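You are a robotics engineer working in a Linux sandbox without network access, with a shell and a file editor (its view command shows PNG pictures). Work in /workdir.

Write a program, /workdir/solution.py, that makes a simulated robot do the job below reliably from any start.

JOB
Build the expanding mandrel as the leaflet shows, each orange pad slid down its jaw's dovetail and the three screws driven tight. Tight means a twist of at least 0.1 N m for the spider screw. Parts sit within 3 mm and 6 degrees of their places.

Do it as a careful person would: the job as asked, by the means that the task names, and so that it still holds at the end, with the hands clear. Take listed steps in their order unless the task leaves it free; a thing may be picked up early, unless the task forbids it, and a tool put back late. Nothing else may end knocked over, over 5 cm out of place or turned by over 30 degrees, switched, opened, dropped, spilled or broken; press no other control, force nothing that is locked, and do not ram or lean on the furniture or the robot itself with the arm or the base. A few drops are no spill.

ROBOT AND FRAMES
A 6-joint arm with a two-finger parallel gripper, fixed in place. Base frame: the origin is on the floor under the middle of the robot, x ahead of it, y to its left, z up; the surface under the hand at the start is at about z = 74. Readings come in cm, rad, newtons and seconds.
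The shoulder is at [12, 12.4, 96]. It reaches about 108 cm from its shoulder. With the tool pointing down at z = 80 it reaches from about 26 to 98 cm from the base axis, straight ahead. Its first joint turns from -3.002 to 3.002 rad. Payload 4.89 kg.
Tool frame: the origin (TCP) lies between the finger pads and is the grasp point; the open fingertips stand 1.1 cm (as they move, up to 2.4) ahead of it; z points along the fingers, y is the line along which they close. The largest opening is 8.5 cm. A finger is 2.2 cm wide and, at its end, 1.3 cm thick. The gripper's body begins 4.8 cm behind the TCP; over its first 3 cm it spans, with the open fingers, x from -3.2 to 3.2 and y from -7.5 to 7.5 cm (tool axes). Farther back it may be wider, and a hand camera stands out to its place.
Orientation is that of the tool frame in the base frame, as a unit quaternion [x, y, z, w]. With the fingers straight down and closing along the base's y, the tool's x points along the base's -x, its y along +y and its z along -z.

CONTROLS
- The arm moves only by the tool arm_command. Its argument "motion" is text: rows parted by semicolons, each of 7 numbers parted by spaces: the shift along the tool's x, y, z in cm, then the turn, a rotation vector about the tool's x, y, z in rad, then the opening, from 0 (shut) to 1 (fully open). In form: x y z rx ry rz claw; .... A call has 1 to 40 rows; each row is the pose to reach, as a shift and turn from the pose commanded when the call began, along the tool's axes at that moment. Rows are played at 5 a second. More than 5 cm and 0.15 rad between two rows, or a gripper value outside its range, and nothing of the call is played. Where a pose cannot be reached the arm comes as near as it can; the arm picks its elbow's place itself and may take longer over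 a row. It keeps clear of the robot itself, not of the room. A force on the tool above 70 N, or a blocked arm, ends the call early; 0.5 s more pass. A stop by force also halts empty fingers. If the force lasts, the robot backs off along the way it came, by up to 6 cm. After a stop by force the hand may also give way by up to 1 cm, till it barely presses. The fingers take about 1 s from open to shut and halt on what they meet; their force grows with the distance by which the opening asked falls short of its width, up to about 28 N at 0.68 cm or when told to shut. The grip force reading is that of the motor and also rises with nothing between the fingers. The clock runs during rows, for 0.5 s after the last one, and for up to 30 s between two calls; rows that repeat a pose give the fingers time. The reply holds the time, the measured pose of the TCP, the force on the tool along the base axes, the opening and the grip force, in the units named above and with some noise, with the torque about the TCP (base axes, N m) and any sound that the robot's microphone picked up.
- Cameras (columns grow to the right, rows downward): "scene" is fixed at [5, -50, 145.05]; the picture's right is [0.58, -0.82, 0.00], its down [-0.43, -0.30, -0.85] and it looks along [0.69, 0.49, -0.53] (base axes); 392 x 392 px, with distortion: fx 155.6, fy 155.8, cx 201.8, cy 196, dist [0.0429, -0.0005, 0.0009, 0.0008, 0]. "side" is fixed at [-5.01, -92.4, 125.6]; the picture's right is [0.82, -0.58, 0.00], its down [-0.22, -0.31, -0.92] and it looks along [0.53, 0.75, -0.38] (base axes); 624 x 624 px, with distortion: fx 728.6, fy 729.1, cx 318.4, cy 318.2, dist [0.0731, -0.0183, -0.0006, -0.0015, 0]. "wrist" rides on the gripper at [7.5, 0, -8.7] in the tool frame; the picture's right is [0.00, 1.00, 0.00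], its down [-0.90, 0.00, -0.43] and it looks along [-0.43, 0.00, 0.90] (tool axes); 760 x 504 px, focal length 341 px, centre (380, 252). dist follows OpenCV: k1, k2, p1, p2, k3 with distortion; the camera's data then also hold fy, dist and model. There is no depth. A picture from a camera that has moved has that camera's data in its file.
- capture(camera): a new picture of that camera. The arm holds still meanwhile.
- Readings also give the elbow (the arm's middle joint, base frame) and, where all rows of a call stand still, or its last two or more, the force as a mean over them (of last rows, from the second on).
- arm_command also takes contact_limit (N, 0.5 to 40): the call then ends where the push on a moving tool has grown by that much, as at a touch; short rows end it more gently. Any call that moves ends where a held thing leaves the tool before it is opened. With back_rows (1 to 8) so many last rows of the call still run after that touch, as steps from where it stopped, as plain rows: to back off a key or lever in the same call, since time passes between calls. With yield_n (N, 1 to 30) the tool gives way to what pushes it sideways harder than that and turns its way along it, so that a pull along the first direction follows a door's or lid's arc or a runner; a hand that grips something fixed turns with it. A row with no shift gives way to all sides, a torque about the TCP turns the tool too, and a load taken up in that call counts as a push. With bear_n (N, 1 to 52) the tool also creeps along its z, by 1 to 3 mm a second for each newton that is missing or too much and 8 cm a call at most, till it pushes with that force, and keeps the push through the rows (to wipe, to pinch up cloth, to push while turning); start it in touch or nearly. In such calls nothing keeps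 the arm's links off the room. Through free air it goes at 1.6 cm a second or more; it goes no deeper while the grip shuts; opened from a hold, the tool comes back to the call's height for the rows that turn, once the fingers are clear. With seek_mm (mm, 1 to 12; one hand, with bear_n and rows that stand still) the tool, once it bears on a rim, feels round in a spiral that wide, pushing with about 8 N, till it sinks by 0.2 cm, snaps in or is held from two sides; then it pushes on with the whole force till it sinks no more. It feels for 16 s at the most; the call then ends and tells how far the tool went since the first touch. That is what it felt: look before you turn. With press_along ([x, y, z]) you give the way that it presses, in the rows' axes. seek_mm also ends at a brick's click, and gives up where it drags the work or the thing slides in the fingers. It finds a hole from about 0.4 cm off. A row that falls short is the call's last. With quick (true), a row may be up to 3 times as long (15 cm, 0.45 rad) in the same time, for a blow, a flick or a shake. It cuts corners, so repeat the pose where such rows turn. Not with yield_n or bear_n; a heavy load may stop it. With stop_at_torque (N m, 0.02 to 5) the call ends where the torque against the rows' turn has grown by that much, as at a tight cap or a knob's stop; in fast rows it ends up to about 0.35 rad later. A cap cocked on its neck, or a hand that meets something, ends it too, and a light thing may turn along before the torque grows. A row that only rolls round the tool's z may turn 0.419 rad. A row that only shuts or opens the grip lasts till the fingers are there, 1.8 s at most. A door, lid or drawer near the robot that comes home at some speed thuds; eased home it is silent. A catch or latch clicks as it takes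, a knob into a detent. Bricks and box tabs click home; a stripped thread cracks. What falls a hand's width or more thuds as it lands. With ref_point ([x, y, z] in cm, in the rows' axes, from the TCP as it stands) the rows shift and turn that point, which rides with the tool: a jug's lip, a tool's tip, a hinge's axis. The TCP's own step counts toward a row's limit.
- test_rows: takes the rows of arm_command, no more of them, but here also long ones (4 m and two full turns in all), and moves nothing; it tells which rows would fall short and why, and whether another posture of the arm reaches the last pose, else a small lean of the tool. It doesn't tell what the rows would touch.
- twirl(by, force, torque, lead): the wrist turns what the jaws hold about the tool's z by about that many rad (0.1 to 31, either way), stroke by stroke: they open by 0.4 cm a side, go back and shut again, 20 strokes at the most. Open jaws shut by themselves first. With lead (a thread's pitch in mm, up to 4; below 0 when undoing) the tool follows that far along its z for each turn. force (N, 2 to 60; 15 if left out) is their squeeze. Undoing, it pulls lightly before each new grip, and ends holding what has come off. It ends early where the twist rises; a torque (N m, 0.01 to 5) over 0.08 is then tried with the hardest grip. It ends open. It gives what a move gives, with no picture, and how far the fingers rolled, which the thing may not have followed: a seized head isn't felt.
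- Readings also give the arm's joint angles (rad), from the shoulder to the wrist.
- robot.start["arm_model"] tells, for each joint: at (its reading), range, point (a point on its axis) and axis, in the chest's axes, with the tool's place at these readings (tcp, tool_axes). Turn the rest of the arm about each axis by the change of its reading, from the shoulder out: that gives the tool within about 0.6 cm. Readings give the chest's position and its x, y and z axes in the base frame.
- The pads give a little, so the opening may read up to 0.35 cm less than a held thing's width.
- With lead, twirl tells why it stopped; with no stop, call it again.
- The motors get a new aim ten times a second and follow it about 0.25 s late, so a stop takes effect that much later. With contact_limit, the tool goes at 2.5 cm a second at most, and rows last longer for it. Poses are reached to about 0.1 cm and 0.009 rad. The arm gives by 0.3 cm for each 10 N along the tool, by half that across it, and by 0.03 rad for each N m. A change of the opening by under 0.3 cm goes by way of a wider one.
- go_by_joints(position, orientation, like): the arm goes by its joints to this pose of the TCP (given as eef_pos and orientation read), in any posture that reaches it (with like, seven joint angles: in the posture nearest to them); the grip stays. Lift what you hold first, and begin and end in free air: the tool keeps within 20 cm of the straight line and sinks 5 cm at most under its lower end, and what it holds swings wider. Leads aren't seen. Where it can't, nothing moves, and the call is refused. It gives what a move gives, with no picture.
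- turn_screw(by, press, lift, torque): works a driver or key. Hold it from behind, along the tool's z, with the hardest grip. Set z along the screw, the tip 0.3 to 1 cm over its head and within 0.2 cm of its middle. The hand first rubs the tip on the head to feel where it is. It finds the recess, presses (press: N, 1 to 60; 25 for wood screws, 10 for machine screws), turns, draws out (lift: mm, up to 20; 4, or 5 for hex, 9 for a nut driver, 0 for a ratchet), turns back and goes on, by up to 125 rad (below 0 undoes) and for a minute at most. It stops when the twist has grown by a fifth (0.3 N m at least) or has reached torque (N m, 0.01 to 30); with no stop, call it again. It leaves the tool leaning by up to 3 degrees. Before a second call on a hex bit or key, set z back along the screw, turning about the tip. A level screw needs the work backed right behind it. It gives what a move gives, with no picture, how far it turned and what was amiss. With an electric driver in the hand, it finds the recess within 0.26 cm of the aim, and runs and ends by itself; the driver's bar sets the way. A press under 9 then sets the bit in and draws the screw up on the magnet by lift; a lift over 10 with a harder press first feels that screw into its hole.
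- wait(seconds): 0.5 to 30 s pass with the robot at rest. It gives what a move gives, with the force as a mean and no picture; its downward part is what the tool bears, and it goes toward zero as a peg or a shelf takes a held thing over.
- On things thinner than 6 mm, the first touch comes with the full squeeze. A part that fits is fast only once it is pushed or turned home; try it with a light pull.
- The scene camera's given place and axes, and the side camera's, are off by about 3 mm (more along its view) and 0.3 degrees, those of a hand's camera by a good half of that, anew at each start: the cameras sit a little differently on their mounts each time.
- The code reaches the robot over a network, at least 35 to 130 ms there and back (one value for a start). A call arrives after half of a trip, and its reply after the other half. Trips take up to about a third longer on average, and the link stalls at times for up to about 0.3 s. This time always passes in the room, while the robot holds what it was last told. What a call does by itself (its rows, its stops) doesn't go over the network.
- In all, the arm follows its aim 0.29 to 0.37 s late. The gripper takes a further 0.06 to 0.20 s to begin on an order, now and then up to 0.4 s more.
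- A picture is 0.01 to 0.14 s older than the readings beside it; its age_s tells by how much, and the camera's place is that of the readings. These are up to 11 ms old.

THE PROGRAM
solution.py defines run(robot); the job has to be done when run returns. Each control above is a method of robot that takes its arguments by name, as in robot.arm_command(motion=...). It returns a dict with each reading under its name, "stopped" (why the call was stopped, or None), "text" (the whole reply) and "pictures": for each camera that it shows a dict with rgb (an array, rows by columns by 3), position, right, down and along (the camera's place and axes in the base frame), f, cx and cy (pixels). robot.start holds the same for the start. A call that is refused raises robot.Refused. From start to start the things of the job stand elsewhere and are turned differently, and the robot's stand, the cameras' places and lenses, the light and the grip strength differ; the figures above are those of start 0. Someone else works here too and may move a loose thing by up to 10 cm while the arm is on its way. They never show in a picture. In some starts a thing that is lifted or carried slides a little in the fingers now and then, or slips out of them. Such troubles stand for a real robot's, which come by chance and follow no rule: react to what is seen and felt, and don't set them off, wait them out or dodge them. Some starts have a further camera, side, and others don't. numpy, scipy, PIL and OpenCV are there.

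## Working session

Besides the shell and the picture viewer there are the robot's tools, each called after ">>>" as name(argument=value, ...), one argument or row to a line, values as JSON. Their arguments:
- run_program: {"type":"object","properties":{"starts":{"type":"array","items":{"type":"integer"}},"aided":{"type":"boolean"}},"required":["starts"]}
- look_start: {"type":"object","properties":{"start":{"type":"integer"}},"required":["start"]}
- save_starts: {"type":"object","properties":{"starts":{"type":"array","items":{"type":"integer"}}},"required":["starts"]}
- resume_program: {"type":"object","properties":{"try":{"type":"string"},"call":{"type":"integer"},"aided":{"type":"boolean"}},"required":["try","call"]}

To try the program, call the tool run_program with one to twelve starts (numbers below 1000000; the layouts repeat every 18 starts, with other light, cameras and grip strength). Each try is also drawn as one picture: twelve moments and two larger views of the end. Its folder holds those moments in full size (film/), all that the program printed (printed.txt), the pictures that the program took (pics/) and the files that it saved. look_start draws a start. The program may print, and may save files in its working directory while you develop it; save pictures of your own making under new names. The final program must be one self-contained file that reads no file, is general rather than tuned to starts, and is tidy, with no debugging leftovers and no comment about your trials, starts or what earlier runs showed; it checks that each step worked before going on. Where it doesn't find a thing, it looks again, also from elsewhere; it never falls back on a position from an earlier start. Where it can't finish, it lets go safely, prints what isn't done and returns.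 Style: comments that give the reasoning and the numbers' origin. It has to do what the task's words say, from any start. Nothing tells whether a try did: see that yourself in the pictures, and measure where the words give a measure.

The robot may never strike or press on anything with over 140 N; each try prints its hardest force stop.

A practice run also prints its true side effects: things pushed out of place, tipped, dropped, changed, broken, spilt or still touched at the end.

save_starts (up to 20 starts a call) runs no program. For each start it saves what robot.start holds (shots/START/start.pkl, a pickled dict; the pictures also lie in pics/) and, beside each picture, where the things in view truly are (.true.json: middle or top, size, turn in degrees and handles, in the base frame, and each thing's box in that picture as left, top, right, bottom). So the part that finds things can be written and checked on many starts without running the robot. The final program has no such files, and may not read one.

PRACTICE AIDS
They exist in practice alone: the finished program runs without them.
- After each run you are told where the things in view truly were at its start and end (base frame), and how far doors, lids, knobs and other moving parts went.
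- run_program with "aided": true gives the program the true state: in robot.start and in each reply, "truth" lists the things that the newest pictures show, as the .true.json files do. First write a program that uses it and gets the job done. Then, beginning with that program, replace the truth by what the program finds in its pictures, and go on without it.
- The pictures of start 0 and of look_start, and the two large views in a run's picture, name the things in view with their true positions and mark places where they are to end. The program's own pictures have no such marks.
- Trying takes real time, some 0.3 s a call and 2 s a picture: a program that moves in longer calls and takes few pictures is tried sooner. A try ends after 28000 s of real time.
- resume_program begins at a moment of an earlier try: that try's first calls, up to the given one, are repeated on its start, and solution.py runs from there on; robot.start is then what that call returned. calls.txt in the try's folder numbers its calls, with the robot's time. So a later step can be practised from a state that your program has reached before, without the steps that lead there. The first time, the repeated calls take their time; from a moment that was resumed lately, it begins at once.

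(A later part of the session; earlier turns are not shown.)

```bash
cd /workdir; cat src/00_head* src/10_shapes*
```

```text
"""Build the expanding mandrel: spring, six jaws, six pads, cone, spider, three screws.

The wrist camera finds every thing by matching a solid model of it to the picture. The same
solids serve to plan grasps and paths that keep clear of the neighbours. Each part is looked at
again just before it is gripped, is lowered into its place by feel, and is checked in a picture.

Lengths are in cm, angles in rad, forces in N. A pose is a 4 x 4 matrix in the robot's base frame.
"""
import heapq
from collections import namedtuple
from functools import lru_cache
from itertools import product

import cv2
import numpy as np
from scipy.spatial import ConvexHull
from scipy.spatial.transform import Rotation

TABLE = 74.0  # height of the work surface, as the task gives it
EX, EY, UP = np.eye(3)


class Failure(Exception):
    """A step that can't be finished."""


# ---------------------------------------------------------------------------------------------
# Poses
# ---------------------------------------------------------------------------------------------

def unit(v):
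    return v / (np.linalg.norm(v, axis=-1, keepdims=True) + 1e-12)


def wrap(angle):
    return (angle + np.pi) % (2 * np.pi) - np.pi


def turn(vector):
    """The matrix of a rotation vector."""
    return cv2.Rodrigues(np.asarray(vector, float))[0]


def turn_vector(matrix):
    return Rotation.from_matrix(matrix).as_rotvec()


def pose(position=(0, 0, 0), axes=np.eye(3)):
    matrix = np.eye(4)
    matrix[:3, :3], matrix[:3, 3] = axes, position
    return matrix


def level(x, y, z, yaw=0.0):
    """The pose at a point that is turned about the vertical alone."""
    return pose((x, y, z), turn(yaw * UP))


def spins(frame, count):
    """Copies of a pose, evenly turned round its own z axis."""
    return [frame @ level(0, 0, 0, 2 * np.pi * k / count) for k in range(count)]


def shifted(frame, shift):
    return pose(frame[:3, 3] + shift, frame[:3, :3])


def inverse(frame):
    return pose(-frame[:3, :3].T @ frame[:3, 3], frame[:3, :3].T)


def apply(frame, points):
    return np.asarray(points, float) @ frame[:3, :3].T + frame[:3, 3]


def distance(a, b):
    """The level distance between the origins of two poses."""
    return np.linalg.norm(a[:2, 3] - b[:2, 3])


def tool_axes(yaw, pitch=0.0):
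    """Fingers down with the camera toward `yaw`; `pitch` swings them away from the camera."""
    return turn(yaw * UP) @ np.diag([1.0, -1.0, -1.0]) @ turn(-pitch * EY)


def tool_angles(frame):
    """The yaw and pitch of a tool pose whose fingers close along a level line."""
    yaw = np.arctan2(frame[0, 1], -frame[1, 1])
    return yaw, np.arctan2(-frame[:2, 2] @ (np.cos(yaw), np.sin(yaw)), -frame[2, 2])


def angle_between(a, b):
    """By how much two poses are turned against each other."""
    return np.arccos(np.clip((np.trace(a[:3, :3].T @ b[:3, :3]) - 1) / 2, -1, 1))


# ---------------------------------------------------------------------------------------------
# Solid models. The sizes were measured on the parts, by close pictures and by touch.
# ---------------------------------------------------------------------------------------------

def box(x0, x1, y0, y1, z0, z1):
    return np.array(list(product((x0, x1), (y0, y1), (z0, z1))), float)


def prism(outline, z0, z1):
    return np.array([(x, y, z) for x, y in outline for z in (z0, z1)], float)


def circle(radius, z, x=0.0, y=0.0, sides=20):
    angles = 2 * np.pi * np.arange(sides) / sides
    radius *= 1 + (np.pi / sides) ** 2 / 3  # so that the polygon has that radius on average
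    return np.column_stack([x + radius * np.cos(angles), y + radius * np.sin(angles),
                            np.full(sides, z)])


def cylinder(radius, z0, z1, x=0.0, y=0.0, sides=20):
    return np.vstack([circle(radius, z, x, y, sides) for z in (z0, z1)])


def around(points, count, start=0.0):
    """Copies of the points, evenly spaced round the z axis."""
    return [points @ turn((start + 2 * np.pi * k / count) * UP).T for k in range(count)]


def line_samples(a, b, spacing):
    """Rows of point and direction along a line."""
    count = max(1, round(np.linalg.norm(b - a) / spacing))
    share = (np.arange(count)[:, None] + 0.5) / count
    return np.hstack([a + share * (b - a), np.tile(unit(b - a), (count, 1))])


class Shape:
    """A union of convex solids, each given by its corners, with its origin under its middle.

    marks:  closed lines on its faces that show in a picture, such as the rims of holes.
    vague:  solids that take up room but whose edges and colour are no good for measuring.
    colour: its colour class (see View); if `shiny`, only faces that look up show it.
    spin:   the turn about its z after which it looks the same, 0 for a round thing.
    downs:  for each way in which it can lie, the rough direction that then points down.
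    """

    def __init__(self, solids, marks=(), vague=(), colour='grey', shiny=False,
                 spin=2 * np.pi, downs=(-UP,)):
        self.colour, self.shiny, self.spin = colour, shiny, spin
        self.solids = list(solids) + list(vague)
        self.corners = np.vstack(self.solids)
        self.middle = (self.corners.min(0) + self.corners.max(0)) / 2
        self.radius = np.linalg.norm(self.corners - self.middle, axis=1).max()
        spacing = np.clip(self.radius / 12, 0.1, 0.4)
        planes, faces, edges, skeleton = [], [], [], [self.corners]
        for index, corners in enumerate(self.solids):
            hull = ConvexHull(corners)
            skeleton += [samples[:, :3] for samples in self._edge_samples(hull, 0.7)]
            first = np.unique(hull.equations.round(4) + 0.0, axis=0, return_index=True)[1]
            planes.append(hull.equations[first])
            faces.append(self._face_numbers(index, planes[-1]))
            if index < len(solids):
                edges += self._edge_samples(hull, spacing)
        self.planes, self.skeleton = np.vstack(planes), np.vstack(skeleton)
        self.faces = np.unique(np.concatenate(faces), return_inverse=True)[1]
        self.starts = np.cumsum([0] + [len(p) for p in planes])
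        self.first_vague = self.starts[len(solids)]
        plain = sum(len(e) for e in edges)
        edges += [line_samples(a, b, spacing) for m in marks for a, b in zip(m, np.roll(m, 1, 0))]
        self.edges = np.vstack(edges)
        self.is_mark = np.arange(len(self.edges)) >= plain
        self.rests = [self._rest(unit(np.array(down, float))) for down in downs]

    @staticmethod
    def _face_numbers(index, planes):
        """One number for planes that coincide, and one for all facets of a rounded wall."""
        alike = (planes[:, :3] @ planes[:, :3].T > np.cos(0.35)).sum(1) > 1
        return [-1 - index if rounded else abs(hash(tuple(plane.round(3))))
                for plane, rounded in zip(planes, alike)]

    @staticmethod
    def _edge_samples(hull, spacing):
        samples = []
        for i, neighbours in enumerate(hull.neighbors):
            for k, j in enumerate(neighbours):
                if i < j and hull.equations[i, :3] @ hull.equations[j, :3] < 1 - 1e-6:
                    a, b = hull.points[np.delete(hull.simplices[i], k)]
                    samples.append(line_samples(a, b, spacing))
        return samples

    def _rest(self, down):
        """The pose in which it lies on z = 0 with the nearest flat of its hull down."""
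        flats = ConvexHull(self.corners).equations
        flat = flats[np.argmax(flats[:, :3] @ down)]
        axis = np.cross(flat[:3], -UP)
        axis = unit(axis) if np.linalg.norm(axis) > 1e-6 else EY
        axes = turn(axis * np.arccos(np.clip(-flat[2], -1, 1)))
        middle = axes @ self.middle if flat[2] > -0.99 else np.zeros(3)
        return pose((-middle[0], -middle[1], -flat[3]), axes)

    def cast(self, origin, rays):
        """For rays from one point: how many ray lengths to the surface, and which plane it is."""
        rate = (self.planes[:, :3] @ rays.T).astype(np.float32)
        rate[abs(rate) < 1e-9] = 1e-9
        reach = -(self.planes[:, :3] @ origin + self.planes[:, 3]).astype(np.float32)[:, None] / rate
        entry, leave = np.where(rate < 0, reach, -np.inf), np.where(rate > 0, reach, np.inf)
        depth, plane = np.full(len(rays), np.inf), np.full(len(rays), -1)
        for a, b in zip(self.starts, self.starts[1:]):
            near = entry[a:b].max(0)
            hit = (near < leave[a:b].min(0)) & (near < depth) & (near > 0)
            depth[hit], plane[hit] = near[hit], a + entry[a:b, hit].argmax(0)
        return depth, plane

    def clearance(self, points):
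        """A lower bound on each point's distance from the shape; negative inside it."""
        heights = self.planes[:, :3] @ points.T + self.planes[:, 3:]
        return np.maximum.reduceat(heights, self.starts[:-1]).min(0)


# Heights over the table and radii of the mandrel's base. Its x axis points at a post.
PLATE, RIM, POST, SPINDLE = 2.6, 3.27, 8.48, 10.7
POST_RADIUS = 7.0
JAW_RADIUS = 6.43  # a jaw's middle has play from 6.29 to 6.57 in its pocket
LEDGE = 0.8  # the step on a jaw on which its pad comes to rest
EYE = 0.6  # thickness of the spider's arms
HOLDER, BIT_TO_TOP = 6.9, 22.1  # height of the driver's block, and the driver's length


def _pad_solids():
    arc = [(np.sqrt(100 - y * y) - 9, y) for y in np.linspace(-2.1, 2.1, 7)]
    back = prism(arc + [(-0.3, 2.1), (-0.3, -2.1)], 0, 3.4)
    lip = prism([(-1, 0.51), (-1, 2.1), (-0.3, 2.1), (-0.3, 0.91)], 0, 3.4)
    return [back, lip, lip * (1, -1, 1)]


def _jaw_solids():
    body = np.array([(x, y, z) for x, z in ((-2.6, 0), (-1.64, 4.2), (1.36, 4.2), (1.36, 0))
                     for y in (-1.18, 1.18)])
    rail = np.array([(x, s * y, z) for s in (-1, 1) for x, y, z in (
        (1.36, 0.35, LEDGE), (2.05, 0.75, LEDGE), (1.36, 0.35, 3.5), (2.05, 0.75, 3.5),
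        (1.36, 0.15, 4.1), (1.85, 0.45, 4.1))])
    return [body, box(1.36, 2.6, -1.18, 1.18, 0, LEDGE), rail]


SHAPES = {
    'plate': Shape([cylinder(9.97, 0, PLATE, sides=60)], shiny=True, spin=0),
    'base': Shape(
        [cylinder(9.97, 0, PLATE, sides=60)] + around(cylinder(0.67, PLATE, POST, POST_RADIUS), 3),
        marks=around(circle(0.38, POST, POST_RADIUS), 3) + [circle(0.46, SPINDLE)],
        vague=[cylinder(0.68, PLATE, SPINDLE, sides=10), box(-1.4, 1.4, -13.7, 13.7, 0, 1)]  # lugs
        + around(box(3.4, 9.75, -1.55, 1.55, PLATE, RIM), 6, np.pi / 6), shiny=True),  # pockets
    'holder': Shape([box(-3.5, 3.5, -5.25, 5.25, 0, HOLDER)], marks=[circle(0.45, HOLDER)],
                    vague=[box(-1.3, 1.3, -7.9, 7.9, 0, 1)], colour='wood', spin=np.pi),
    'driver': Shape(
        [prism([(s * x, t * y) for x, y in ((2.2, 1.7), (1.9, 2.05)) for s in (-1, 1)
                for t in (-1, 1)], 12.0, BIT_TO_TOP - 0.15)],
        vague=[box(-3.2, 2.1, -0.6, 0.6, 9.6, 11.2), cylinder(1.3, 8.5, 12, sides=8),
               cylinder(0.35, 0, 8.5, sides=6)],  # bar, chuck and bit
        colour='yellow', downs=(-UP, EX)),  # lying on -x would push the bar's red end in
    'leaflet': Shape([np.array([(x, y, z) for x, z in ((0, 0), (15, 27), (17, 27), (17, 0))
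                                for y in (-21, 21)], float)]),
    'wall': Shape([box(18, 24, -70, 70, 0, 90)]),  # in the leaflet's frame: the bench's back
    'strip': Shape([box(-6.5, 6.5, -1.5, 1.5, 0, 1)], spin=np.pi),
    'spring': Shape([cylinder(1.22, 0, 1.8)], colour='green', spin=0, downs=(-UP, EX)),
    'jaw': Shape(_jaw_solids(), shiny=True, downs=(-UP, EY, -EY, -EX, (1, 0, 0.2), UP)),
    'pad': Shape(_pad_solids(), colour='orange', downs=(-UP, -EX, EX, EY)),
    'cone': Shape([np.vstack([circle(4.05, 0, sides=36), circle(4.5, 2.24, sides=36)]),
                   cylinder(1.8, 2.24, 4.0)], marks=[circle(0.75, 4.0)], shiny=True, spin=0),
    'spider': Shape(
        [cylinder(1.7, 0, 1.8)] + around(box(1, 6.6, -0.77, 0.77, 0, EYE), 3)
        + around(cylinder(0.95, 0, EYE, POST_RADIUS), 3),
        marks=[circle(0.76, 1.8)], colour='blue', spin=2 * np.pi / 3),
    'screw': Shape([np.vstack([cylinder(0.53, 1.4, 1.7), circle(0.42, 1.8)]),
                    cylinder(0.28, 0, 1.4)], spin=0, downs=(-UP, (1, 0, -0.2))),
}

FULLY_OPEN = 8.5
GAPS = (0, 1.1, 2.4, 3.4, 4.2, 6, 7.3, FULLY_OPEN)


def tip_depth(gap):
    """How far the fingertips stand ahead of the TCP; the fingers swing back as they open."""
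    return np.interp(gap, GAPS, (2.38, 2.43, 2.4, 2.31, 2.22, 1.87, 1.53, 1.1))


@lru_cache(maxsize=None)
def hand_shape(gap):
    """The gripper at an opening, in the tool frame."""
    half, tip = gap / 2, tip_depth(gap)
    link = np.interp(gap, GAPS, (-0.25, -0.44, -0.75, -1.05, -1.35, -2.1, -2.8, -3.5))
    finger = [box(-1.1, 1.1, half, half + 0.65, tip - 0.6, tip),
              box(-1.1, 1.1, half, half + 1.3, tip - 3.8, tip - 0.6),
              box(-1.3, 1.3, half + 0.3, half + 3.2, -5, tip - 3.3),
              box(-1.95, 1.95, half, half + 1.6, -5, tip - 3.75),
              box(-0.5, 0.5, half + 2.4, half + 3.95, -5, link)]
    body = [box(-1, 1, -7.5, 7.5, -9.5, -4.8), box(-0.7, 0.7, 5.9, 7.5, -4.8, -3.5),
            box(-0.7, 0.7, -7.5, -5.9, -4.8, -3.5), box(-3.2, 3.2, -3.8, 3.8, -10, -4.8),
            cylinder(4, -20, -10, sides=8), box(-5.5, -3, -1.8, 1.8, -12, -8.4),
            box(3, 10, -2.3, 2.3, -13, -8.4)]  # the last is the camera
    return Shape(finger + [solid * (1, -1, 1) for solid in finger] + body)


class Thing:
    """A shape at a pose. `sight` tells how well it was seen, `tries` how often it was tackled."""

    def __init__(self, kind, frame, shape=None):
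        self.kind, self.pose, self.shape = kind, frame, shape or SHAPES[kind]
        self.sight, self.tries = 0.0, 0

    @property
    def middle(self):
        return apply(self.pose, self.shape.middle)

    @property
    def rest(self):
        """The number of the way in which it lies; 0 is upright."""
        return np.argmax([rest[2, :3] @ self.pose[2, :3] - 0.3 * (k == 0)
                          for k, rest in enumerate(self.shape.rests)])

    def at(self, frame):
        return Thing(self.kind, frame, self.shape)

    def cast(self, origin, rays):
        return self.shape.cast(apply(inverse(self.pose), origin), rays @ self.pose[:3, :3])

    def shows_colour(self, plane):
        """Which of these planes (-1: none) are sure to show the colour of the shape."""
        rise = self.shape.planes[:, :3] @ self.pose[2, :3]
        return (plane >= 0) & (plane < self.shape.first_vague) & (
            (rise[plane] > 0.9) | (not self.shape.shiny))


def hidden(things, eye, points):
    """Which of the points lie behind one of the things, as seen from the eye."""
    rays, behind = points - eye, np.zeros(len(points), bool)
    directions = unit(rays)
    for thing in things:
        toward = thing.middle - eye
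        near = toward @ toward - (directions @ toward) ** 2 < thing.shape.radius ** 2
        if near.any():
            behind[near] |= thing.cast(eye, rays[near])[0] < 0.996
    return behind
```

```bash
cd /workdir; cat src/20_vision*
```

```text
# ---------------------------------------------------------------------------------------------
# Pictures, and models matched to them
# ---------------------------------------------------------------------------------------------

ON_TABLE = np.eye(6)[:, [0, 1, 5]]  # of shift and turn, what is open to a thing that lies flat


def camera_pose(picture):
    axes = np.column_stack([picture['right'], picture['down'], picture['along']])
    return pose(picture['position'], Rotation.from_matrix(axes).as_matrix())


class Camera:
    """The wrist camera's lens at a pose. `free` marks the pixels that the hand doesn't hide."""

    def __init__(self, picture, frame, free=None):
        self.f, self.centre = picture['f'], np.array([picture['cx'], picture['cy']])
        self.size, self.free = np.array(picture['rgb'].shape[1::-1]), free
        self.position, self.axes = frame[:3, 3], frame[:3, :3]

    def project(self, points):
        local = (points - self.position) @ self.axes
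        return self.centre + self.f * local[..., :2] / np.maximum(local[..., 2:], 0.5)

    def rays(self, pixels):
        flat = (np.asarray(pixels, float) - self.centre) / self.f
        return np.concatenate([flat, np.ones_like(flat[..., :1])], -1) @ self.axes.T

    def on_plane(self, pixels, z):
        rays = self.rays(pixels)
        return self.position + rays * (z - self.position[2]) / np.minimum(rays[..., 2:], -0.05)

    def shows(self, points):
        """Which points fall on free pixels; those at the border are not free."""
        pixels = np.clip(self.project(points), 0, self.size - 1).astype(int)
        return self.free[pixels[..., 1], pixels[..., 0]]

    def scale(self, points):
        """Pixels to the cm at these points."""
        return self.f / np.maximum(np.linalg.norm(points - self.position, axis=-1), 1.0)

    def pixel_grid(self, step=1):
        return np.dstack(np.meshgrid(*[np.arange(step / 2, n, step) for n in self.size]))

    def unhidden(self, hand):
        """The pixels that are more than 8 px from the hand and 4 px from the border."""
        pixels = self.pixel_grid(4)
        plane = hand.cast(self.position, self.rays(pixels.reshape(-1, 2)))[1]
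        free = cv2.erode(np.uint8(plane.reshape(pixels.shape[:2]) < 0), np.ones((5, 5)))
        free[[0, -1]] = free[:, [0, -1]] = 0
        return cv2.resize(free, tuple(map(int, self.size)), interpolation=cv2.INTER_NEAREST) > 0


def log_colours(rgb):
    """Lightness, warmth (red against blue) and greenness. As logs, they only shift with the light."""
    red, green, blue = np.log(cv2.GaussianBlur(np.float32(rgb), (0, 0), 0.8) + 4).transpose(2, 0, 1)
    return green, red - blue, green - (red + blue) / 2


def bench_tint(picture):
    """The bench's warmth: it is the warmest plain area that fills 4 % of a picture from above."""
    light, warm, green = (image[::10, ::10].ravel() for image in log_colours(picture['rgb']))
    warm = warm[(light > 3.9) & (abs(green) < 0.1)]
    alike = (abs(warm - warm[:, None]) < 0.04).sum(1)
    warmest = warm[alike >= min(0.04 * len(light), alike.max())].max()
    return warm[np.argmax(alike * (abs(warm - warmest) < 0.1))]


class View(Camera):
    """A wrist picture with its camera, and its pixels sorted into colour classes."""

    def __init__(self, picture, free, mount_error, tint):
        self.given = camera_pose(picture)
        super().__init__(picture, self.given, free)
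        self.correct(mount_error)
        self.rgb = cv2.GaussianBlur(picture['rgb'].astype(np.float32), (0, 0), 0.5)
        classes = self._sort_colours(*log_colours(picture['rgb']), tint)
        self.classes = {name: mask & free for name, mask in classes.items()}

    def correct(self, mount_error):
        """Allow for the shift and turn by which the camera sits off its given place."""
        frame = self.given @ pose(mount_error[:3], turn(mount_error[3:]))
        self.position, self.axes = frame[:3, 3], frame[:3, :3]

    def _sort_colours(self, light, warm, green, tint):
        """Colours are taken against the table's own, so the camera's cast drops out."""
        tan = (abs(warm - tint) < 0.09) & (abs(green) < 0.1) & (light > 3.7) & self.free

        def against_table(values, usual):
            """The values less those of the table nearby; lamps tint it unevenly."""
            typical = np.median(values[tan]) if tan.mean() > 0.01 else usual
            small = [cv2.GaussianBlur(cv2.resize(a.astype(np.float32), None, fx=1 / 8, fy=1 / 8,
                                                 interpolation=cv2.INTER_AREA), (0, 0), 5)
                     for a in ((values - typical) * tan, tan)]
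            return values - typical - cv2.resize(small[0] / (small[1] + 0.02), values.shape[::-1])

        lit = self.rgb.max(2) > 23  # darker pixels are too grainy to have a colour
        warm, green = against_table(warm, tint), against_table(green, 0.0)
        self.warm, self.light = warm, against_table(light, np.median(light))
        # The spring is hollow and open between its coils, so its outline is filled in.
        coils = cv2.morphologyEx(np.uint8((green > 0.16) & (warm < 0.1) & lit), cv2.MORPH_CLOSE,
                                 np.ones((5, 5)))
        for outline in cv2.findContours(coils, cv2.RETR_EXTERNAL, cv2.CHAIN_APPROX_SIMPLE)[0]:
            cv2.fillConvexPoly(coils, cv2.convexHull(outline), 1)
        plain = coils == 0
        # Typical warmth against the table: steel -0.3, spider -0.8, pads 1.2, the block 0.4.
        return {
            'table': plain & (abs(warm) < 0.1) & (abs(green) < 0.05) & (abs(self.light + 0.1) < 0.6),
            'grey': plain & (warm < -0.11) & (warm > -0.6) & (abs(green) < 0.13),
            'blue': (warm < -0.55) & (green < 0.15) & (self.light > -0.5),
            'green': ~plain,
            'orange': (warm > 0.6) & (green < -0.05),
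            'wood': (warm > 0.15) & (warm < 0.9) & (green > -0.05) & (green < 0.16) & lit,
            'yellow': (warm > 0.7) & (green > 0.16) & lit,
        }

    @staticmethod
    def sample(image, pixels, method=cv2.INTER_LINEAR):
        grid = (pixels - 0.5).astype(np.float32).reshape(len(pixels), -1, 2)
        values = cv2.remap(np.asarray(image, np.float32), grid, None, method)
        return values.reshape(pixels.shape[:-1] + image.shape[2:])

    def cover(self, things, margin=0.0):
        """The pixels that the things cover, with a margin in cm."""
        mask = np.zeros(self.rgb.shape[:2], np.uint8)
        for thing in things:
            width = max(1, round(2 * margin * self.scale(thing.middle)))
            for corners in thing.shape.solids:
                pixels = np.clip(self.project(apply(thing.pose, corners)) - 0.5, -8000, 8000)
                outline = cv2.convexHull(np.round(pixels).astype(np.int32))
                cv2.fillConvexPoly(mask, outline, 1)
                cv2.polylines(mask, [outline], True, 1, min(width, 60))
        return mask > 0


def seen_edges(view, thing, others=()):
    """Points and directions on those edges of the thing that this view shows plainly."""
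    shape = thing.shape
    points, along = apply(thing.pose, shape.edges[:, :3]), shape.edges[:, 3:] @ thing.pose[:3, :3].T
    keep = view.shows(points) & ~hidden((thing, *others), view.position, points)
    points, along, is_mark = points[keep], along[keep], shape.is_mark[keep]
    pixels = view.project(points)
    tangent = view.project(points + 0.01 * along) - pixels
    normal = unit(tangent[:, ::-1] * (-1, 1))
    # An edge is plain if it bounds the coloured area, or parts two faces that are both 3 px wide.
    probes = pixels + np.array([-3, -0.4, 0.4, 3])[:, None, None] * normal
    plane = thing.cast(view.position, view.rays(probes.reshape(-1, 2)))[1].reshape(4, -1)
    face, coloured = np.where(plane < 0, -1, shape.faces[plane]), thing.shows_colour(plane)
    wide = (face[0] == face[1]) & (face[2] == face[3]) & (face[1] != face[2])
    bounds = (coloured[0] == coloured[1]) & (coloured[2] == coloured[3]) & (coloured[1] != coloured[2])
    keep = (wide | bounds | is_mark) & (np.linalg.norm(tangent, axis=1) > 0.003 * view.scale(thing.middle))
    return points[keep], normal[keep], (bounds | is_mark)[keep]


def match_edges(view, points, normal, reach):
    """How many px along its normal the picture's edge lies from each point, and how strong."""
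    offsets = np.arange(-reach - 0.5, reach + 0.51, 0.25)
    side = normal[:, ::-1] * (-1, 1)
    pixels = (view.project(points)[:, None, None] + offsets[:, None, None] * normal[:, None, None]
              + np.array([-1, 0, 1])[:, None] * side[:, None, None])
    profile = view.sample(view.rgb, pixels, cv2.INTER_CUBIC).mean(2)
    slope, offsets = np.linalg.norm(profile[:, 4:] - profile[:, :-4], axis=2), offsets[2:-2]
    before, here, after = slope[:, :-2], slope[:, 1:-1], slope[:, 2:]
    peaks = here * (here >= before) * (here > after) * np.exp(-(offsets[1:-1] / reach) ** 2)
    best = np.arange(len(points)), peaks.argmax(1)
    before, here, after = before[best], here[best], after[best]
    between = np.clip((before - after) / np.minimum(2 * (before + after - 2 * here), -1e-6), -1, 1)
    # Grain makes steps of up to 4 grey levels a pixel; from 20 on an edge counts in full.
    strength = np.clip((here - 4) / 16, 0, 1) * (peaks[best] > 0)
    return offsets[1:-1][best[1]] + 0.25 * between, strength


def edge_equations(view, thing, reach, others):
    """Misses in px, their weights, and their rates with a motion of the thing or the camera."""
    points, normal, sure = seen_edges(view, thing, others)
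    if not len(points):
        return np.zeros(0), np.zeros(0), np.zeros((0, 6)), np.zeros((0, 6)), np.zeros(0)
    miss, strength = match_edges(view, points, normal, reach)
    local = (points - view.position) @ view.axes
    rate = np.column_stack([normal, -(normal * local[:, :2]).sum(1) / local[:, 2]])
    rate *= view.f / local[:, 2:]
    world = rate @ view.axes.T
    worth = np.where(sure, 1.0, 0.35)
    return (miss, strength * worth, np.hstack([world, np.cross(points - thing.middle, world)]),
            -np.hstack([rate, np.cross(local, rate)]), worth)


def robust_solve(rates, miss, weight, reach, stiffness, offset=0.0):
    """Least squares that discount outliers; `stiffness` holds `offset` + result near zero."""
    step = np.zeros(rates.shape[1])
    for k in range(8):
        spread = max(0.35, reach / (1 + k))
        trust = weight / (1 + ((miss - rates @ step) / spread) ** 2)
        step = np.linalg.solve(rates.T @ (rates * trust[:, None]) + np.diag(stiffness),
                               rates.T @ (trust * miss) - stiffness * offset)
    return step


def moved(thing, motion):
    """The thing's pose after a shift and a turn about its middle."""
    return pose(thing.middle + motion[:3], turn(motion[3:])) @ shifted(thing.pose, -thing.middle)


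def all_equations(views, thing, reach, others):
    return map(np.concatenate, zip(*[edge_equations(view, thing, reach, others) for view in views]))


def fit(views, thing, reach, others=(), freedom=ON_TABLE):
    """Move the thing, by about `reach` cm at most, onto the edges that the pictures show.

    Returns the share of its edges that are then borne out.
    """
    wide = max(2.0, reach * max(view.scale(thing.middle) for view in views))
    for px in (wide, max(2.0, wide * 0.6), max(1.5, wide * 0.3), 1.5):
        miss, weight, rates, _, worth = all_equations(views, thing, px, others)
        if len(miss) < 8:
            return 0.0
        step = robust_solve(rates @ freedom, miss, weight, px, np.full(freedom.shape[1], 20.0))
        thing.pose = moved(thing, freedom @ step)
    return (weight * (abs(miss - rates @ freedom @ step) < 1)).sum() / worth.sum()


def calibrate(views, base, others, error):
    """The camera's mounting error, with the base's pose, from views of it from several sides."""
    # The mount is good to about 2 mm and 0.2 degrees; an edge to about 1 px.
    stiffness = np.r_[np.ones(3), np.full(3, 1 / 0.2 ** 2), np.full(3, 1 / 0.0035 ** 2)]
    for px in (7, 5, 3, 2, 1.5, 1.5):
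        miss, weight, rates, camera, _ = all_equations(views, base, px, others)
        step = robust_solve(np.hstack([rates @ ON_TABLE, camera]), miss, weight, px, stiffness,
                            np.r_[np.zeros(3), error])
        base.pose, error = moved(base, ON_TABLE @ step[:3]), error + step[3:]
        for view in views:
            view.correct(error)
    return error


def plane_grid(middle, half, count):
    """A square of points on the level through `middle`; rows run along y, columns along x."""
    steps = np.linspace(-half, half, count)
    return middle + steps[None, :, None] * EX + steps[:, None, None] * EY


def footprint(view, thing, grid):
    """Where on the grid the thing appears at all, and where it is sure to show its colour."""
    plane = thing.cast(view.position, grid.reshape(-1, 3) - view.position)[1].reshape(grid.shape[:2])
    return plane >= 0, thing.shows_colour(plane), plane


def agreement(view, thing, evidence):
    """Of the area where the thing should show its colour, the shares that bear it out, that speak
    against it and that can't tell (evidence 1, -1 and 0); and that colour's share round about."""
    grid = plane_grid(thing.middle, thing.shape.radius * 1.3 + 0.3, 44)
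    whole, sure, _ = footprint(view, thing, grid)
    seen = view.sample(evidence, view.project(grid), cv2.INTER_NEAREST)
    inner, outer = (cv2.dilate(whole.astype(np.uint8), np.ones((n, n))) > 0 for n in (3, 7))
    return [part[area].sum() / max(area.sum(), 1) for part, area in (
        (seen == 1, sure), (seen == -1, sure), (seen == 0, sure), (seen == 1, outer & ~inner))]


def unevenness(view, thing, grid, known):
    """How much the picture's colour varies within each face of the thing, and round it."""
    plane = footprint(view, thing, grid)[2]
    face = np.where(plane < 0, 0, thing.shape.faces[plane] + 1)[known]
    pixels = view.project(grid)
    total = 0.0
    for image, weight in ((view.light, 1.0), (view.warm, 3.0)):
        values = view.sample(image, pixels)[known]
        means = np.bincount(face, values) / np.maximum(np.bincount(face), 1)
        total += weight * abs(values - means[face]).mean()
    return total


def search(view, kind, near, span, evidence, others=()):
    """The pose on the table, within `span` of a point, in which that kind best explains the view.

    Every way of lying and every turn is slid over the colour evidence; the best few are fitted
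    to the edges, and the one whose faces then part the picture most cleanly is returned.
    """
    shape = SHAPES[kind]
    cell, size = shape.radius / 13, 16
    spread = int(np.ceil(span / cell))
    candidates = []
    for lying in shape.rests:
        height = TABLE + apply(lying, shape.middle)[2]
        middle = np.array([*near[:2], height])
        grid = plane_grid(middle, size * cell, 2 * size + 1)
        area = view.project(plane_grid(middle, (size + spread) * cell, 2 * (size + spread) + 1))
        seen = view.sample(evidence, area)
        period = shape.spin if abs(lying[2, 2]) > 0.99 else 2 * np.pi
        for yaw in np.arange(0, max(period, 0.1), np.pi / 18):
            thing = Thing(kind, level(0, 0, TABLE, yaw) @ lying)
            thing.pose = shifted(thing.pose, middle - thing.middle)
            whole, sure, _ = footprint(view, thing, grid)
            band = (cv2.dilate(whole.astype(np.uint8), np.ones((5, 5))) > 0) & ~whole
            gain = np.float32(sure + 0.6 * (whole & ~sure) - 0.5 * band)
            score = (cv2.matchTemplate(np.maximum(seen, 0), gain, cv2.TM_CCORR)
                     + cv2.matchTemplate(np.minimum(seen, 0), np.float32(sure), cv2.TM_CCORR))
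            _, best, _, (i, j) = cv2.minMaxLoc(score)
            thing.pose = shifted(thing.pose, np.array([i - spread, j - spread, 0]) * cell)
            candidates.append((best, thing))
    candidates.sort(key=lambda c: -c[0])
    top, distinct = candidates[0][0], []
    for score, thing in candidates:
        if score > 0.7 * top and len(distinct) < 10 and not any(
                t.rest == thing.rest and angle_between(t.pose, thing.pose) < 0.45
                for t in distinct):
            distinct.append(thing)
    if not distinct:
        return None, 0.0
    grid = plane_grid(distinct[0].middle, shape.radius * 1.2, 64)
    known = view.sample(abs(evidence), view.project(grid), cv2.INTER_NEAREST) == 1
    if known.sum() < 200:
        return None, 0.0
    support = np.array([fit([view], thing, 2 * cell, others) for thing in distinct])
    uneven = np.array([unevenness(view, thing, grid, known) for thing in distinct])
    # Parts are laid out upright, so another way of lying has to do clearly better.
    merit = support - 2 * np.log(uneven) - [0.15 * (thing.rest > 0) for thing in distinct]
    return distinct[merit.argmax()], support[merit.argmax()]
```

```bash
cd /workdir; cat src/30_world* src/40_arm*
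```

```text
# ---------------------------------------------------------------------------------------------
# What is known of the bench
# ---------------------------------------------------------------------------------------------

PARTS = {'spring': 1, 'jaw': 6, 'pad': 6, 'cone': 1, 'spider': 1, 'screw': 3}  # in leaflet order

# For a patch of colour: the kinds that it may be, by the radius in cm of a circle that fits in.
SUSPECTS = (('grey', 'cone', 2.6, 7), ('grey', 'jaw', 0.8, 4), ('grey', 'strip', 1.1, 2.6),
            ('grey', 'screw', 0.25, 1), ('orange', 'pad', 0.5, 4), ('blue', 'spider', 0.9, 3),
            ('green', 'spring', 0.6, 2.5), ('yellow', 'driver', 1.2, 4))

CELLS = plane_grid(np.array([0, 0, TABLE]), 130, 261)  # a map of the bench in cells of 1 cm


def on_map(values, points):
    """The values of a map of the bench under these points."""
    return View.sample(values, points[..., :2] - CELLS[0, 0, :2] + 0.5)


def largest_patch(mask):
    count, labels, stats, _ = cv2.connectedComponentsWithStats(np.uint8(mask))
    return labels == 1 + stats[1:, cv2.CC_STAT_AREA].argmax() if count > 1 else mask


def opened(mask, size):
    """The mask without whatever is narrower than `size`."""
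    return cv2.morphologyEx(np.uint8(mask), cv2.MORPH_OPEN, np.ones((size, size))) > 0


def turn_driver(views, driver, ways):
    """Of that many turns about its length, take the one that has the bar's red end right."""
    def redness(frame):
        end = apply(frame, box(-2.9, -2.2, -0.3, 0.3, 10, 10.8))
        return sum(view.sample(view.classes['orange'], view.project(end)).sum() for view in views)

    driver.pose = max(spins(driver.pose, ways), key=redness)


class World:
    """The bench top, the fixed things on it, the parts that are fitted and those still loose."""

    def __init__(self):
        self.fixed, self.fitted, self.loose = {}, [], []
        self.bare = np.zeros(CELLS.shape[:2], bool)  # cells that were seen to be bench top
        self.inset = np.zeros(CELLS.shape[:2], np.float32)  # a cell's distance from the edge
        self.sight = np.zeros(CELLS.shape[:2])  # the best px to the cm at which a cell was seen

    def things(self, but=()):
        return [t for t in (*self.fixed.values(), *self.fitted, *self.loose) if t not in but]

    def missing(self):
        known = [thing.kind for thing in self.things()]
        return [kind for kind, count in {**PARTS, 'driver': 1}.items() if known.count(kind) < count]

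    def add(self, thing):
        if thing.kind == 'driver' and not thing.rest:
            self.fixed['driver'] = thing
        else:
            self.loose.append(thing)

    def remove(self, thing):
        if thing in self.loose:
            self.loose.remove(thing)
        else:
            del self.fixed[thing.kind]

    def doubt(self, point, radius):
        """Count the bench round a point as not yet seen."""
        self.sight[np.linalg.norm(CELLS[..., :2] - point[:2], axis=2) < radius] = 0

    def room_left(self):
        """Each cell's distance from the nearest thing."""
        free = np.ones(self.bare.shape, np.uint8)
        for thing in self.things():
            for corners in thing.shape.solids:
                cells = np.round(apply(thing.pose, corners)[:, :2] - CELLS[0, 0, :2])
                cv2.fillConvexPoly(free, cv2.convexHull(np.int32(cells)), 0)
        return cv2.distanceTransform(free, cv2.DIST_L2, 3)

    def map_bench(self, view):
        self.bare |= view.sample(view.classes['table'], view.project(CELLS)) > 0.9
        cells = np.argwhere(largest_patch(opened(self.bare, 3)))[:, ::-1]
        top = np.zeros(self.bare.shape, np.uint8)
        if len(cells):
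            cv2.fillConvexPoly(top, cv2.convexHull(np.int32(cells)), 1)
        self.inset = cv2.distanceTransform(top, cv2.DIST_L2, 3)

    def evidence(self, view, colour, but=()):
        """For each pixel: 1 where it has that colour, -1 on bare bench, and -0.01 on anything else;
        but 0 off the bench and where a known thing may account for that colour."""
        on_bench = on_map(self.inset, view.on_plane(view.pixel_grid(4), TABLE)) > 1
        on_bench = cv2.resize(np.uint8(on_bench), view.free.shape[::-1]) > 0
        # Any thing may glint grey; the leaflet and the driver have many colours.
        alike = [thing for thing in self.things(but) if colour in ('grey', thing.shape.colour)
                 or thing.kind in ('leaflet', 'driver')]
        values = np.select([view.classes[colour], view.classes['table']], [1, -1], -0.01)
        return np.float32(values * (view.free & on_bench & ~view.cover(alike, 0.25)))

    def match(self, view, kind, near, span, evidence, but=()):
        """A thing of that kind near a point and its merit, if the view bears one out."""
        thing, support = search(view, kind, near, span, evidence, self.things(but))
        if thing is None:
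            return None, 0.0
        if kind == 'driver':
            turn_driver([view], thing, 4)
        share, against, masked, spill = agreement(view, thing, evidence)
        thing.sight = view.scale(thing.middle) * share * min(1.0, support + 0.3)
        merit = support + share - 2 * spill  # 1.15 or more for parts, under 1 for slivers of edges
        sound = merit > 1.05 and min(share, support) > 0.3 and against < 0.25 * (1 - masked)
        return (thing, merit - against) if sound else (None, 0.0)

    def find_fixed(self, views, kind, least_radius):
        """The best match of a large thing in any of the views."""
        found = [(None, 0.0)]
        for view in views:
            evidence = self.evidence(view, SHAPES[kind].colour)
            found += [self.match(view, kind, middle, radius, evidence)
                      for middle, radius in self.patches(view, evidence > 0, 2)
                      if radius > least_radius]
        return max(found, key=lambda match: match[1])[0]

    @staticmethod
    def patches(view, mask, limit):
        """Middle and radius of the largest circles that fit into the mask, one after another.

        The caller may clear more of the mask between two of them.
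        """
        for _ in range(limit):
            depth = cv2.distanceTransform(
                cv2.morphologyEx(np.uint8(mask), cv2.MORPH_CLOSE, np.ones((3, 3))), cv2.DIST_L2, 3)
            _, px, _, pixel = cv2.minMaxLoc(depth)
            if px < 2.5:
                return
            middle = view.on_plane(np.add(pixel, 0.5), TABLE + 1.5)
            mask &= cv2.circle(np.ones(mask.shape, np.uint8), pixel, int(1.5 * px) + 1, 0, -1) > 0
            yield middle, px / view.scale(middle)

    def add_base(self, views):
        """Find the base's round plate; how it is turned is left for closer views."""
        plate = self.find_fixed(views, 'plate', 6)
        if plate is not None:
            self.fixed['base'] = Thing('base', plate.pose)
        return plate is not None

    def turn_base(self, views):
        """Turn the base till its posts match, and then by thirds till its dark blue lugs do."""
        base = self.fixed['base']

        def edges_met(frame):
            miss, weight, *_ = all_equations(views, base.at(frame), 3.0, ())
            return weight[abs(miss) < 2].sum()

        def lug_warmth(frame):
            lugs = [apply(end, box(-0.7, 0.7, 11, 12.3, 0.5, 0.5)) for end in spins(frame, 2)]
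            return max(np.median([view.sample(view.warm, view.project(lug)).mean()
                                  for view in views if view.shows(lug).all()] or [0]) for lug in lugs)

        base.pose = min(spins(max(spins(base.pose, 150)[:50], key=edges_met), 3), key=lug_warmth)

    def add_holder(self, views):
        """Find the block; the driver stands in it with its bit 0.5 cm over the bench."""
        holder = self.find_fixed(views, 'holder', 1.5)
        if holder is not None:
            self.fixed.update(holder=holder, driver=Thing('driver', shifted(holder.pose, 0.5 * UP)))
        return holder is not None

    def add_leaflet(self, views):
        """The leaflet covers the one large stretch that no view shows bare; a side is its foot."""
        covered = ~self.bare & (self.inset > 1) & (self.room_left() > 2)
        cells = np.float32(CELLS[largest_patch(opened(covered, 4))][:, :2])
        if len(cells) < 120:
            return False
        corners = cv2.approxPolyDP(cv2.convexHull(cells), 2.5, True)[:, 0].astype(float)
        found = [(0.0, None)]
        for a, b in zip(corners, np.roll(corners, 1, 0)):
            along, length = unit(b - a), np.linalg.norm(b - a)
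            back = along[::-1] * (-1, 1)
            back *= np.sign(back @ (corners.mean(0) - a))
            # Other things may hide one end of the foot, or lengthen it; the foot faces the robot.
            for foot in (a + 21 * along, b - 21 * along) * bool(length > 20 and back @ a > 0):
                leaflet = Thing('leaflet', level(*foot, TABLE, np.arctan2(back[1], back[0])))
                support = [fit(views, leaflet, reach, self.things()) for reach in (3.0, 1.5)][-1]
                found.append((support, leaflet))
        support, leaflet = max(found, key=lambda match: match[0])
        if support > 0.35:
            self.fixed.update(leaflet=leaflet, wall=Thing('wall', leaflet.pose))
        return support > 0.35

    def see(self, view):
        """Bring the list of loose things up to date with a picture."""
        for thing in list(self.loose):
            self._review(view, thing)
        for colour in dict.fromkeys(suspect[0] for suspect in SUSPECTS):
            self._discover(view, colour)
        self.map_bench(view)
        cells = (self.inset > 0) & view.shows(CELLS)
        cells[cells] = ~hidden(self.things(), view.position, CELLS[cells] + UP)
        self.sight[cells] = np.maximum(self.sight[cells], view.scale(CELLS[cells]))

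    def _review(self, view, thing):
        """Forget a thing that has gone; measure it again if this view is clearly better."""
        if not view.shows(thing.middle):
            return
        evidence = self.evidence(view, thing.shape.colour, [thing])
        share, against, _, _ = agreement(view, thing, evidence)
        sight = view.scale(thing.middle) * share
        if against > 0.35 and view.scale(thing.middle) > 0.4 * thing.sight:
            self.loose.remove(thing)
        elif sight > 1.35 * thing.sight:
            better = self.match(view, thing.kind, thing.middle, 1.0, evidence, [thing])[0]
            if better is not None and better.sight > thing.sight:
                thing.pose, thing.sight = better.pose, better.sight

    def _discover(self, view, colour):
        evidence = self.evidence(view, colour)
        mask = evidence > 0
        for middle, radius in self.patches(view, mask, 12):
            found = [self.match(view, kind, middle, 0.5 + 0.6 * SHAPES[kind].radius, evidence)
                     for shade, kind, low, high in SUSPECTS
                     if shade == colour and low < radius < high and view.scale(middle) > 6]
            thing = max(found, key=lambda match: match[1], default=(None,))[0]
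            if thing is not None and self._admit(thing):
                evidence = self.evidence(view, colour)
                mask &= evidence > 0

    def _admit(self, thing):
        """Two things can't share a place: the larger or the better seen one is believed."""
        points = apply(thing.pose, thing.shape.skeleton)
        rivals = [other for other in self.things()
                  if other.shape.clearance(apply(inverse(other.pose), points)).min() < -0.4
                  or thing.shape.clearance(apply(inverse(thing.pose), [other.middle]))[0] < 0]
        if any(other not in self.loose
               or other.sight * other.shape.radius > thing.sight * thing.shape.radius
               for other in rivals):
            return False
        self.loose = [other for other in self.loose if other not in rivals] + [thing]
        return True


# ---------------------------------------------------------------------------------------------
# The arm
# ---------------------------------------------------------------------------------------------

# Link lengths, as robot.start['arm_model'] gives them.
UPPER_ARM, FOREARM, SIDESTEP, WRIST_LINK, TOOL_LENGTH = 42.5, 39.22, 13.33, 10.0, 24.2
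TOUCH = 3.0  # a push that is well over the sensor's noise and doesn't shift a part in the fingers


class Stopped(Exception):
    """A move through free air has ended early."""


class Arm:
    """Kinematics and moves. Rows count from the commanded pose, so that is kept as `aim`."""

    def __init__(self, robot):
        self.robot, model = robot, robot.start['arm_model']
        self.shoulder = np.add(robot.start['chest position'], model['point'][0])
        self.limits = np.delete(model['range'], 2, axis=0) + (0.06, -0.06)  # entry 2 is no joint
        self._read(robot.start)
        self.aim, self.opening = self.tool, FULLY_OPEN

    def _read(self, reply):
        self.reply, self.gap = reply, reply['finger_gap']
        self.tool = pose(reply['eef_pos'], Rotation.from_quat(reply['orientation']).as_matrix())

    def posture(self, tool):
        """The six joint angles for a pose and points along the links; None if out of reach."""
        x, z = tool[:3, 0], tool[:3, 2]
        wrist = tool[:3, 3] - TOOL_LENGTH * z - self.shoulder
        swing = np.arctan2(wrist[1], wrist[0]) - np.arcsin(min(1, SIDESTEP / np.hypot(*wrist[:2])))
        out, side = turn(swing * UP).T[:2]
        link = unit(np.cross(z, side))
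        end = wrist - WRIST_LINK * link - SIDESTEP * side
        span = np.linalg.norm(end)
        # Folded tighter the arm meets itself; near full stretch or a straight wrist it is unsteady.
        if not 17 < span < UPPER_ARM + FOREARM - 0.3 or abs(z @ side) > 0.97 \
                or min(wrist @ out, (wrist + TOOL_LENGTH * z) @ out) < 24:
            return None
        bend = np.arccos((span ** 2 - UPPER_ARM ** 2 - FOREARM ** 2) / (2 * UPPER_ARM * FOREARM))
        lean = np.arctan2(end @ out, end[2]) - np.arcsin(FOREARM * np.sin(bend) / span)
        angles = np.array([swing, lean, bend, lean + bend + np.arctan2(link[2], link @ out),
                           np.arccos(z @ side), np.arctan2(np.cross(x, link) @ z, -link @ x)])
        if ((angles < self.limits[:, 0]) | (angles > self.limits[:, 1])).any():
            return None
        elbow = UPPER_ARM * (np.sin(lean) * out + np.cos(lean) * UP)
        joints = np.array([elbow, end, end + SIDESTEP * side, wrist, wrist + 6 * z])
        share = np.linspace(0, 1, 8)[:, None, None]
        return angles, (joints[:-1] + share * np.diff(joints, axis=0)).reshape(-1, 3) + self.shoulder

    def stance(self, tool):
        """Bearing and radius about the first joint, height, yaw and pitch of a pose."""
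        x, y = tool[:2, 3] - self.shoulder[:2]
        return np.array([np.arctan2(y, x), np.hypot(x, y), tool[2, 3], *tool_angles(tool)])

    def tool_at(self, bearing, radius, height, yaw, pitch):
        x, y = self.shoulder[:2] + radius * np.array([np.cos(bearing), np.sin(bearing)])
        return pose((x, y, height), tool_axes(yaw, pitch))

    def sweep(self, start, goal, step):
        """Poses from one to the other, the way round that the last joint's range allows."""
        a, b = self.stance(start), self.stance(goal)
        rolls = [wrap(s[0] + np.pi - s[3] - np.arcsin(SIDESTEP / s[1])) for s in (a, b)]
        change = b - a
        change[3] += 2 * np.pi * np.round((change[0] - rolls[1] + rolls[0] - change[3]) / (2 * np.pi))
        length = np.linalg.norm(change[:3] * (max(a[1], b[1]), 1, 1))
        count = int(max(length / step, np.hypot(*change[3:]) * 31 / step)) + 1  # 4.3 cm: 0.14 rad
        return [self.tool_at(*(a + change * k / count)) for k in range(1, count)] + [goal]

    def _rows(self, poses):
        steps = [inverse(self.aim) @ frame for frame in poses]
        return '; '.join(' '.join(f'{value:.6f}' for value in (
            *step[:3, 3], *turn_vector(step[:3, :3]), self.opening / FULLY_OPEN)) for step in steps)

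    def play(self, poses, **options):
        """One call through these poses. True if it ran to its end."""
        start = self.aim
        self._read(self.robot.arm_command(motion=self._rows(poses), **options))
        stopped = self.reply['stopped'] or ''
        if "row's line" in stopped:  # at a touch, the aim stays on the line that it was following
            way = unit(poses[-1][:3, 3] - start[:3, 3])
            self.aim = shifted(start, way * (way @ (self.tool[:3, 3] - start[:3, 3])))
        elif stopped or 'out of reach' in self.reply['text']:
            self.aim = self.tool
        else:
            self.aim = poses[-1]
            return True
        return False

    def travel(self, corners):
        """Through free air, with a rest of 0.4 s at each corner, or the arm's lag would cut it."""
        poses = [frame for start, corner in zip([self.aim] + corners, corners)
                 for frame in self.sweep(start, corner, 4.3) + [corner] * 2][:-1]
        while poses:
            # A call has up to 40 rows, and its turns must stay short of half a turn.
            count = next((k for k, frame in enumerate(poses[:40])
                          if angle_between(self.aim, frame) > 2.8), 40)
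            if not self.play(poses[:count]):
                raise Stopped(self.reply['stopped'] or 'out of reach')
            del poses[:count]

    def slide(self, goal, step, force=None):
        """A short straight move, ended by a push of `force`. True if it got there."""
        while True:
            way = goal[:3, 3] - self.aim[:3, 3]
            count = int(np.linalg.norm(way) / step) + 1
            poses = [shifted(goal, way * (k / count - 1)) for k in range(1, min(count, 39) + 1)]
            if not self.play(poses + poses[-1:], **({'contact_limit': force} if force else {})):
                return False
            if count <= 39:
                return True

    def rise(self, height):
        return self.slide(shifted(self.aim, max(height, 0) * UP), 0.8)

    def come_down(self, goal, tolerance=0.05, point=(0, 0, 0)):
        """Straight down onto a pose from above it. False if something is touched on the way.

        Friction leaves the arm up to 0.3 cm off after a long move but under 0.1 cm after a short
        one, so the error of a point that rides with the tool is steered out in short steps.
        """
        def is_true():
            return np.linalg.norm((apply(self.tool, point) - apply(goal, point))[:2]) < tolerance

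        top = self.aim[2, 3] - goal[2, 3]
        heights = [h for h in (top - 0.4, top - 0.8) if h > 0.7] + [0.4] * int(top > 0.5)
        for index, height in enumerate(heights + [0, 0.2, 0, 0.2, 0]):
            if index and height and is_true():
                continue
            if index:
                error = turn_vector(self.tool[:3, :3] @ self.aim[:3, :3].T)
                axes = turn(0.5 * error) @ self.aim[:3, :3]
                spot = 0.3 * apply(self.aim, point) + 0.7 * apply(self.tool, point)
                self.aim = pose(spot - axes @ point, axes)
            drop = self.aim[2, 3] - goal[2, 3] - height
            if not self.slide(shifted(goal, height * UP), 0.35 if drop > 1 else 0.15, TOUCH):
                return False
            if height == 0 and is_true():
                break
        return True

    def grip(self, opening):
        """Set the fingers, and return the gap at which they come to rest."""
        self.opening = float(np.clip(opening, 0, FULLY_OPEN))
        self.play([self.aim] * 4)
        return self.gap

    def drive(self, tip, force, torque):
        """Push down along a vertical through `tip` for 7 s. True if the twist has ended it.

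        The stop is armed against the rows' turn, so they creep clockwise by 1 mrad each.
        """
        down = -self.aim[2, :3]
        rows = '; '.join(' '.join(f'{value:.6f}' for value in (0, 0, 0, *(0.001 * k * down), 0))
                         for k in range(1, 37))
        self._read(self.robot.arm_command(
            motion=rows, bear_n=force, stop_at_torque=torque, press_along=down.tolist(),
            ref_point=apply(inverse(self.tool), tip).tolist()))
        self.aim = self.tool
        return bool(self.reply['stopped'])
```

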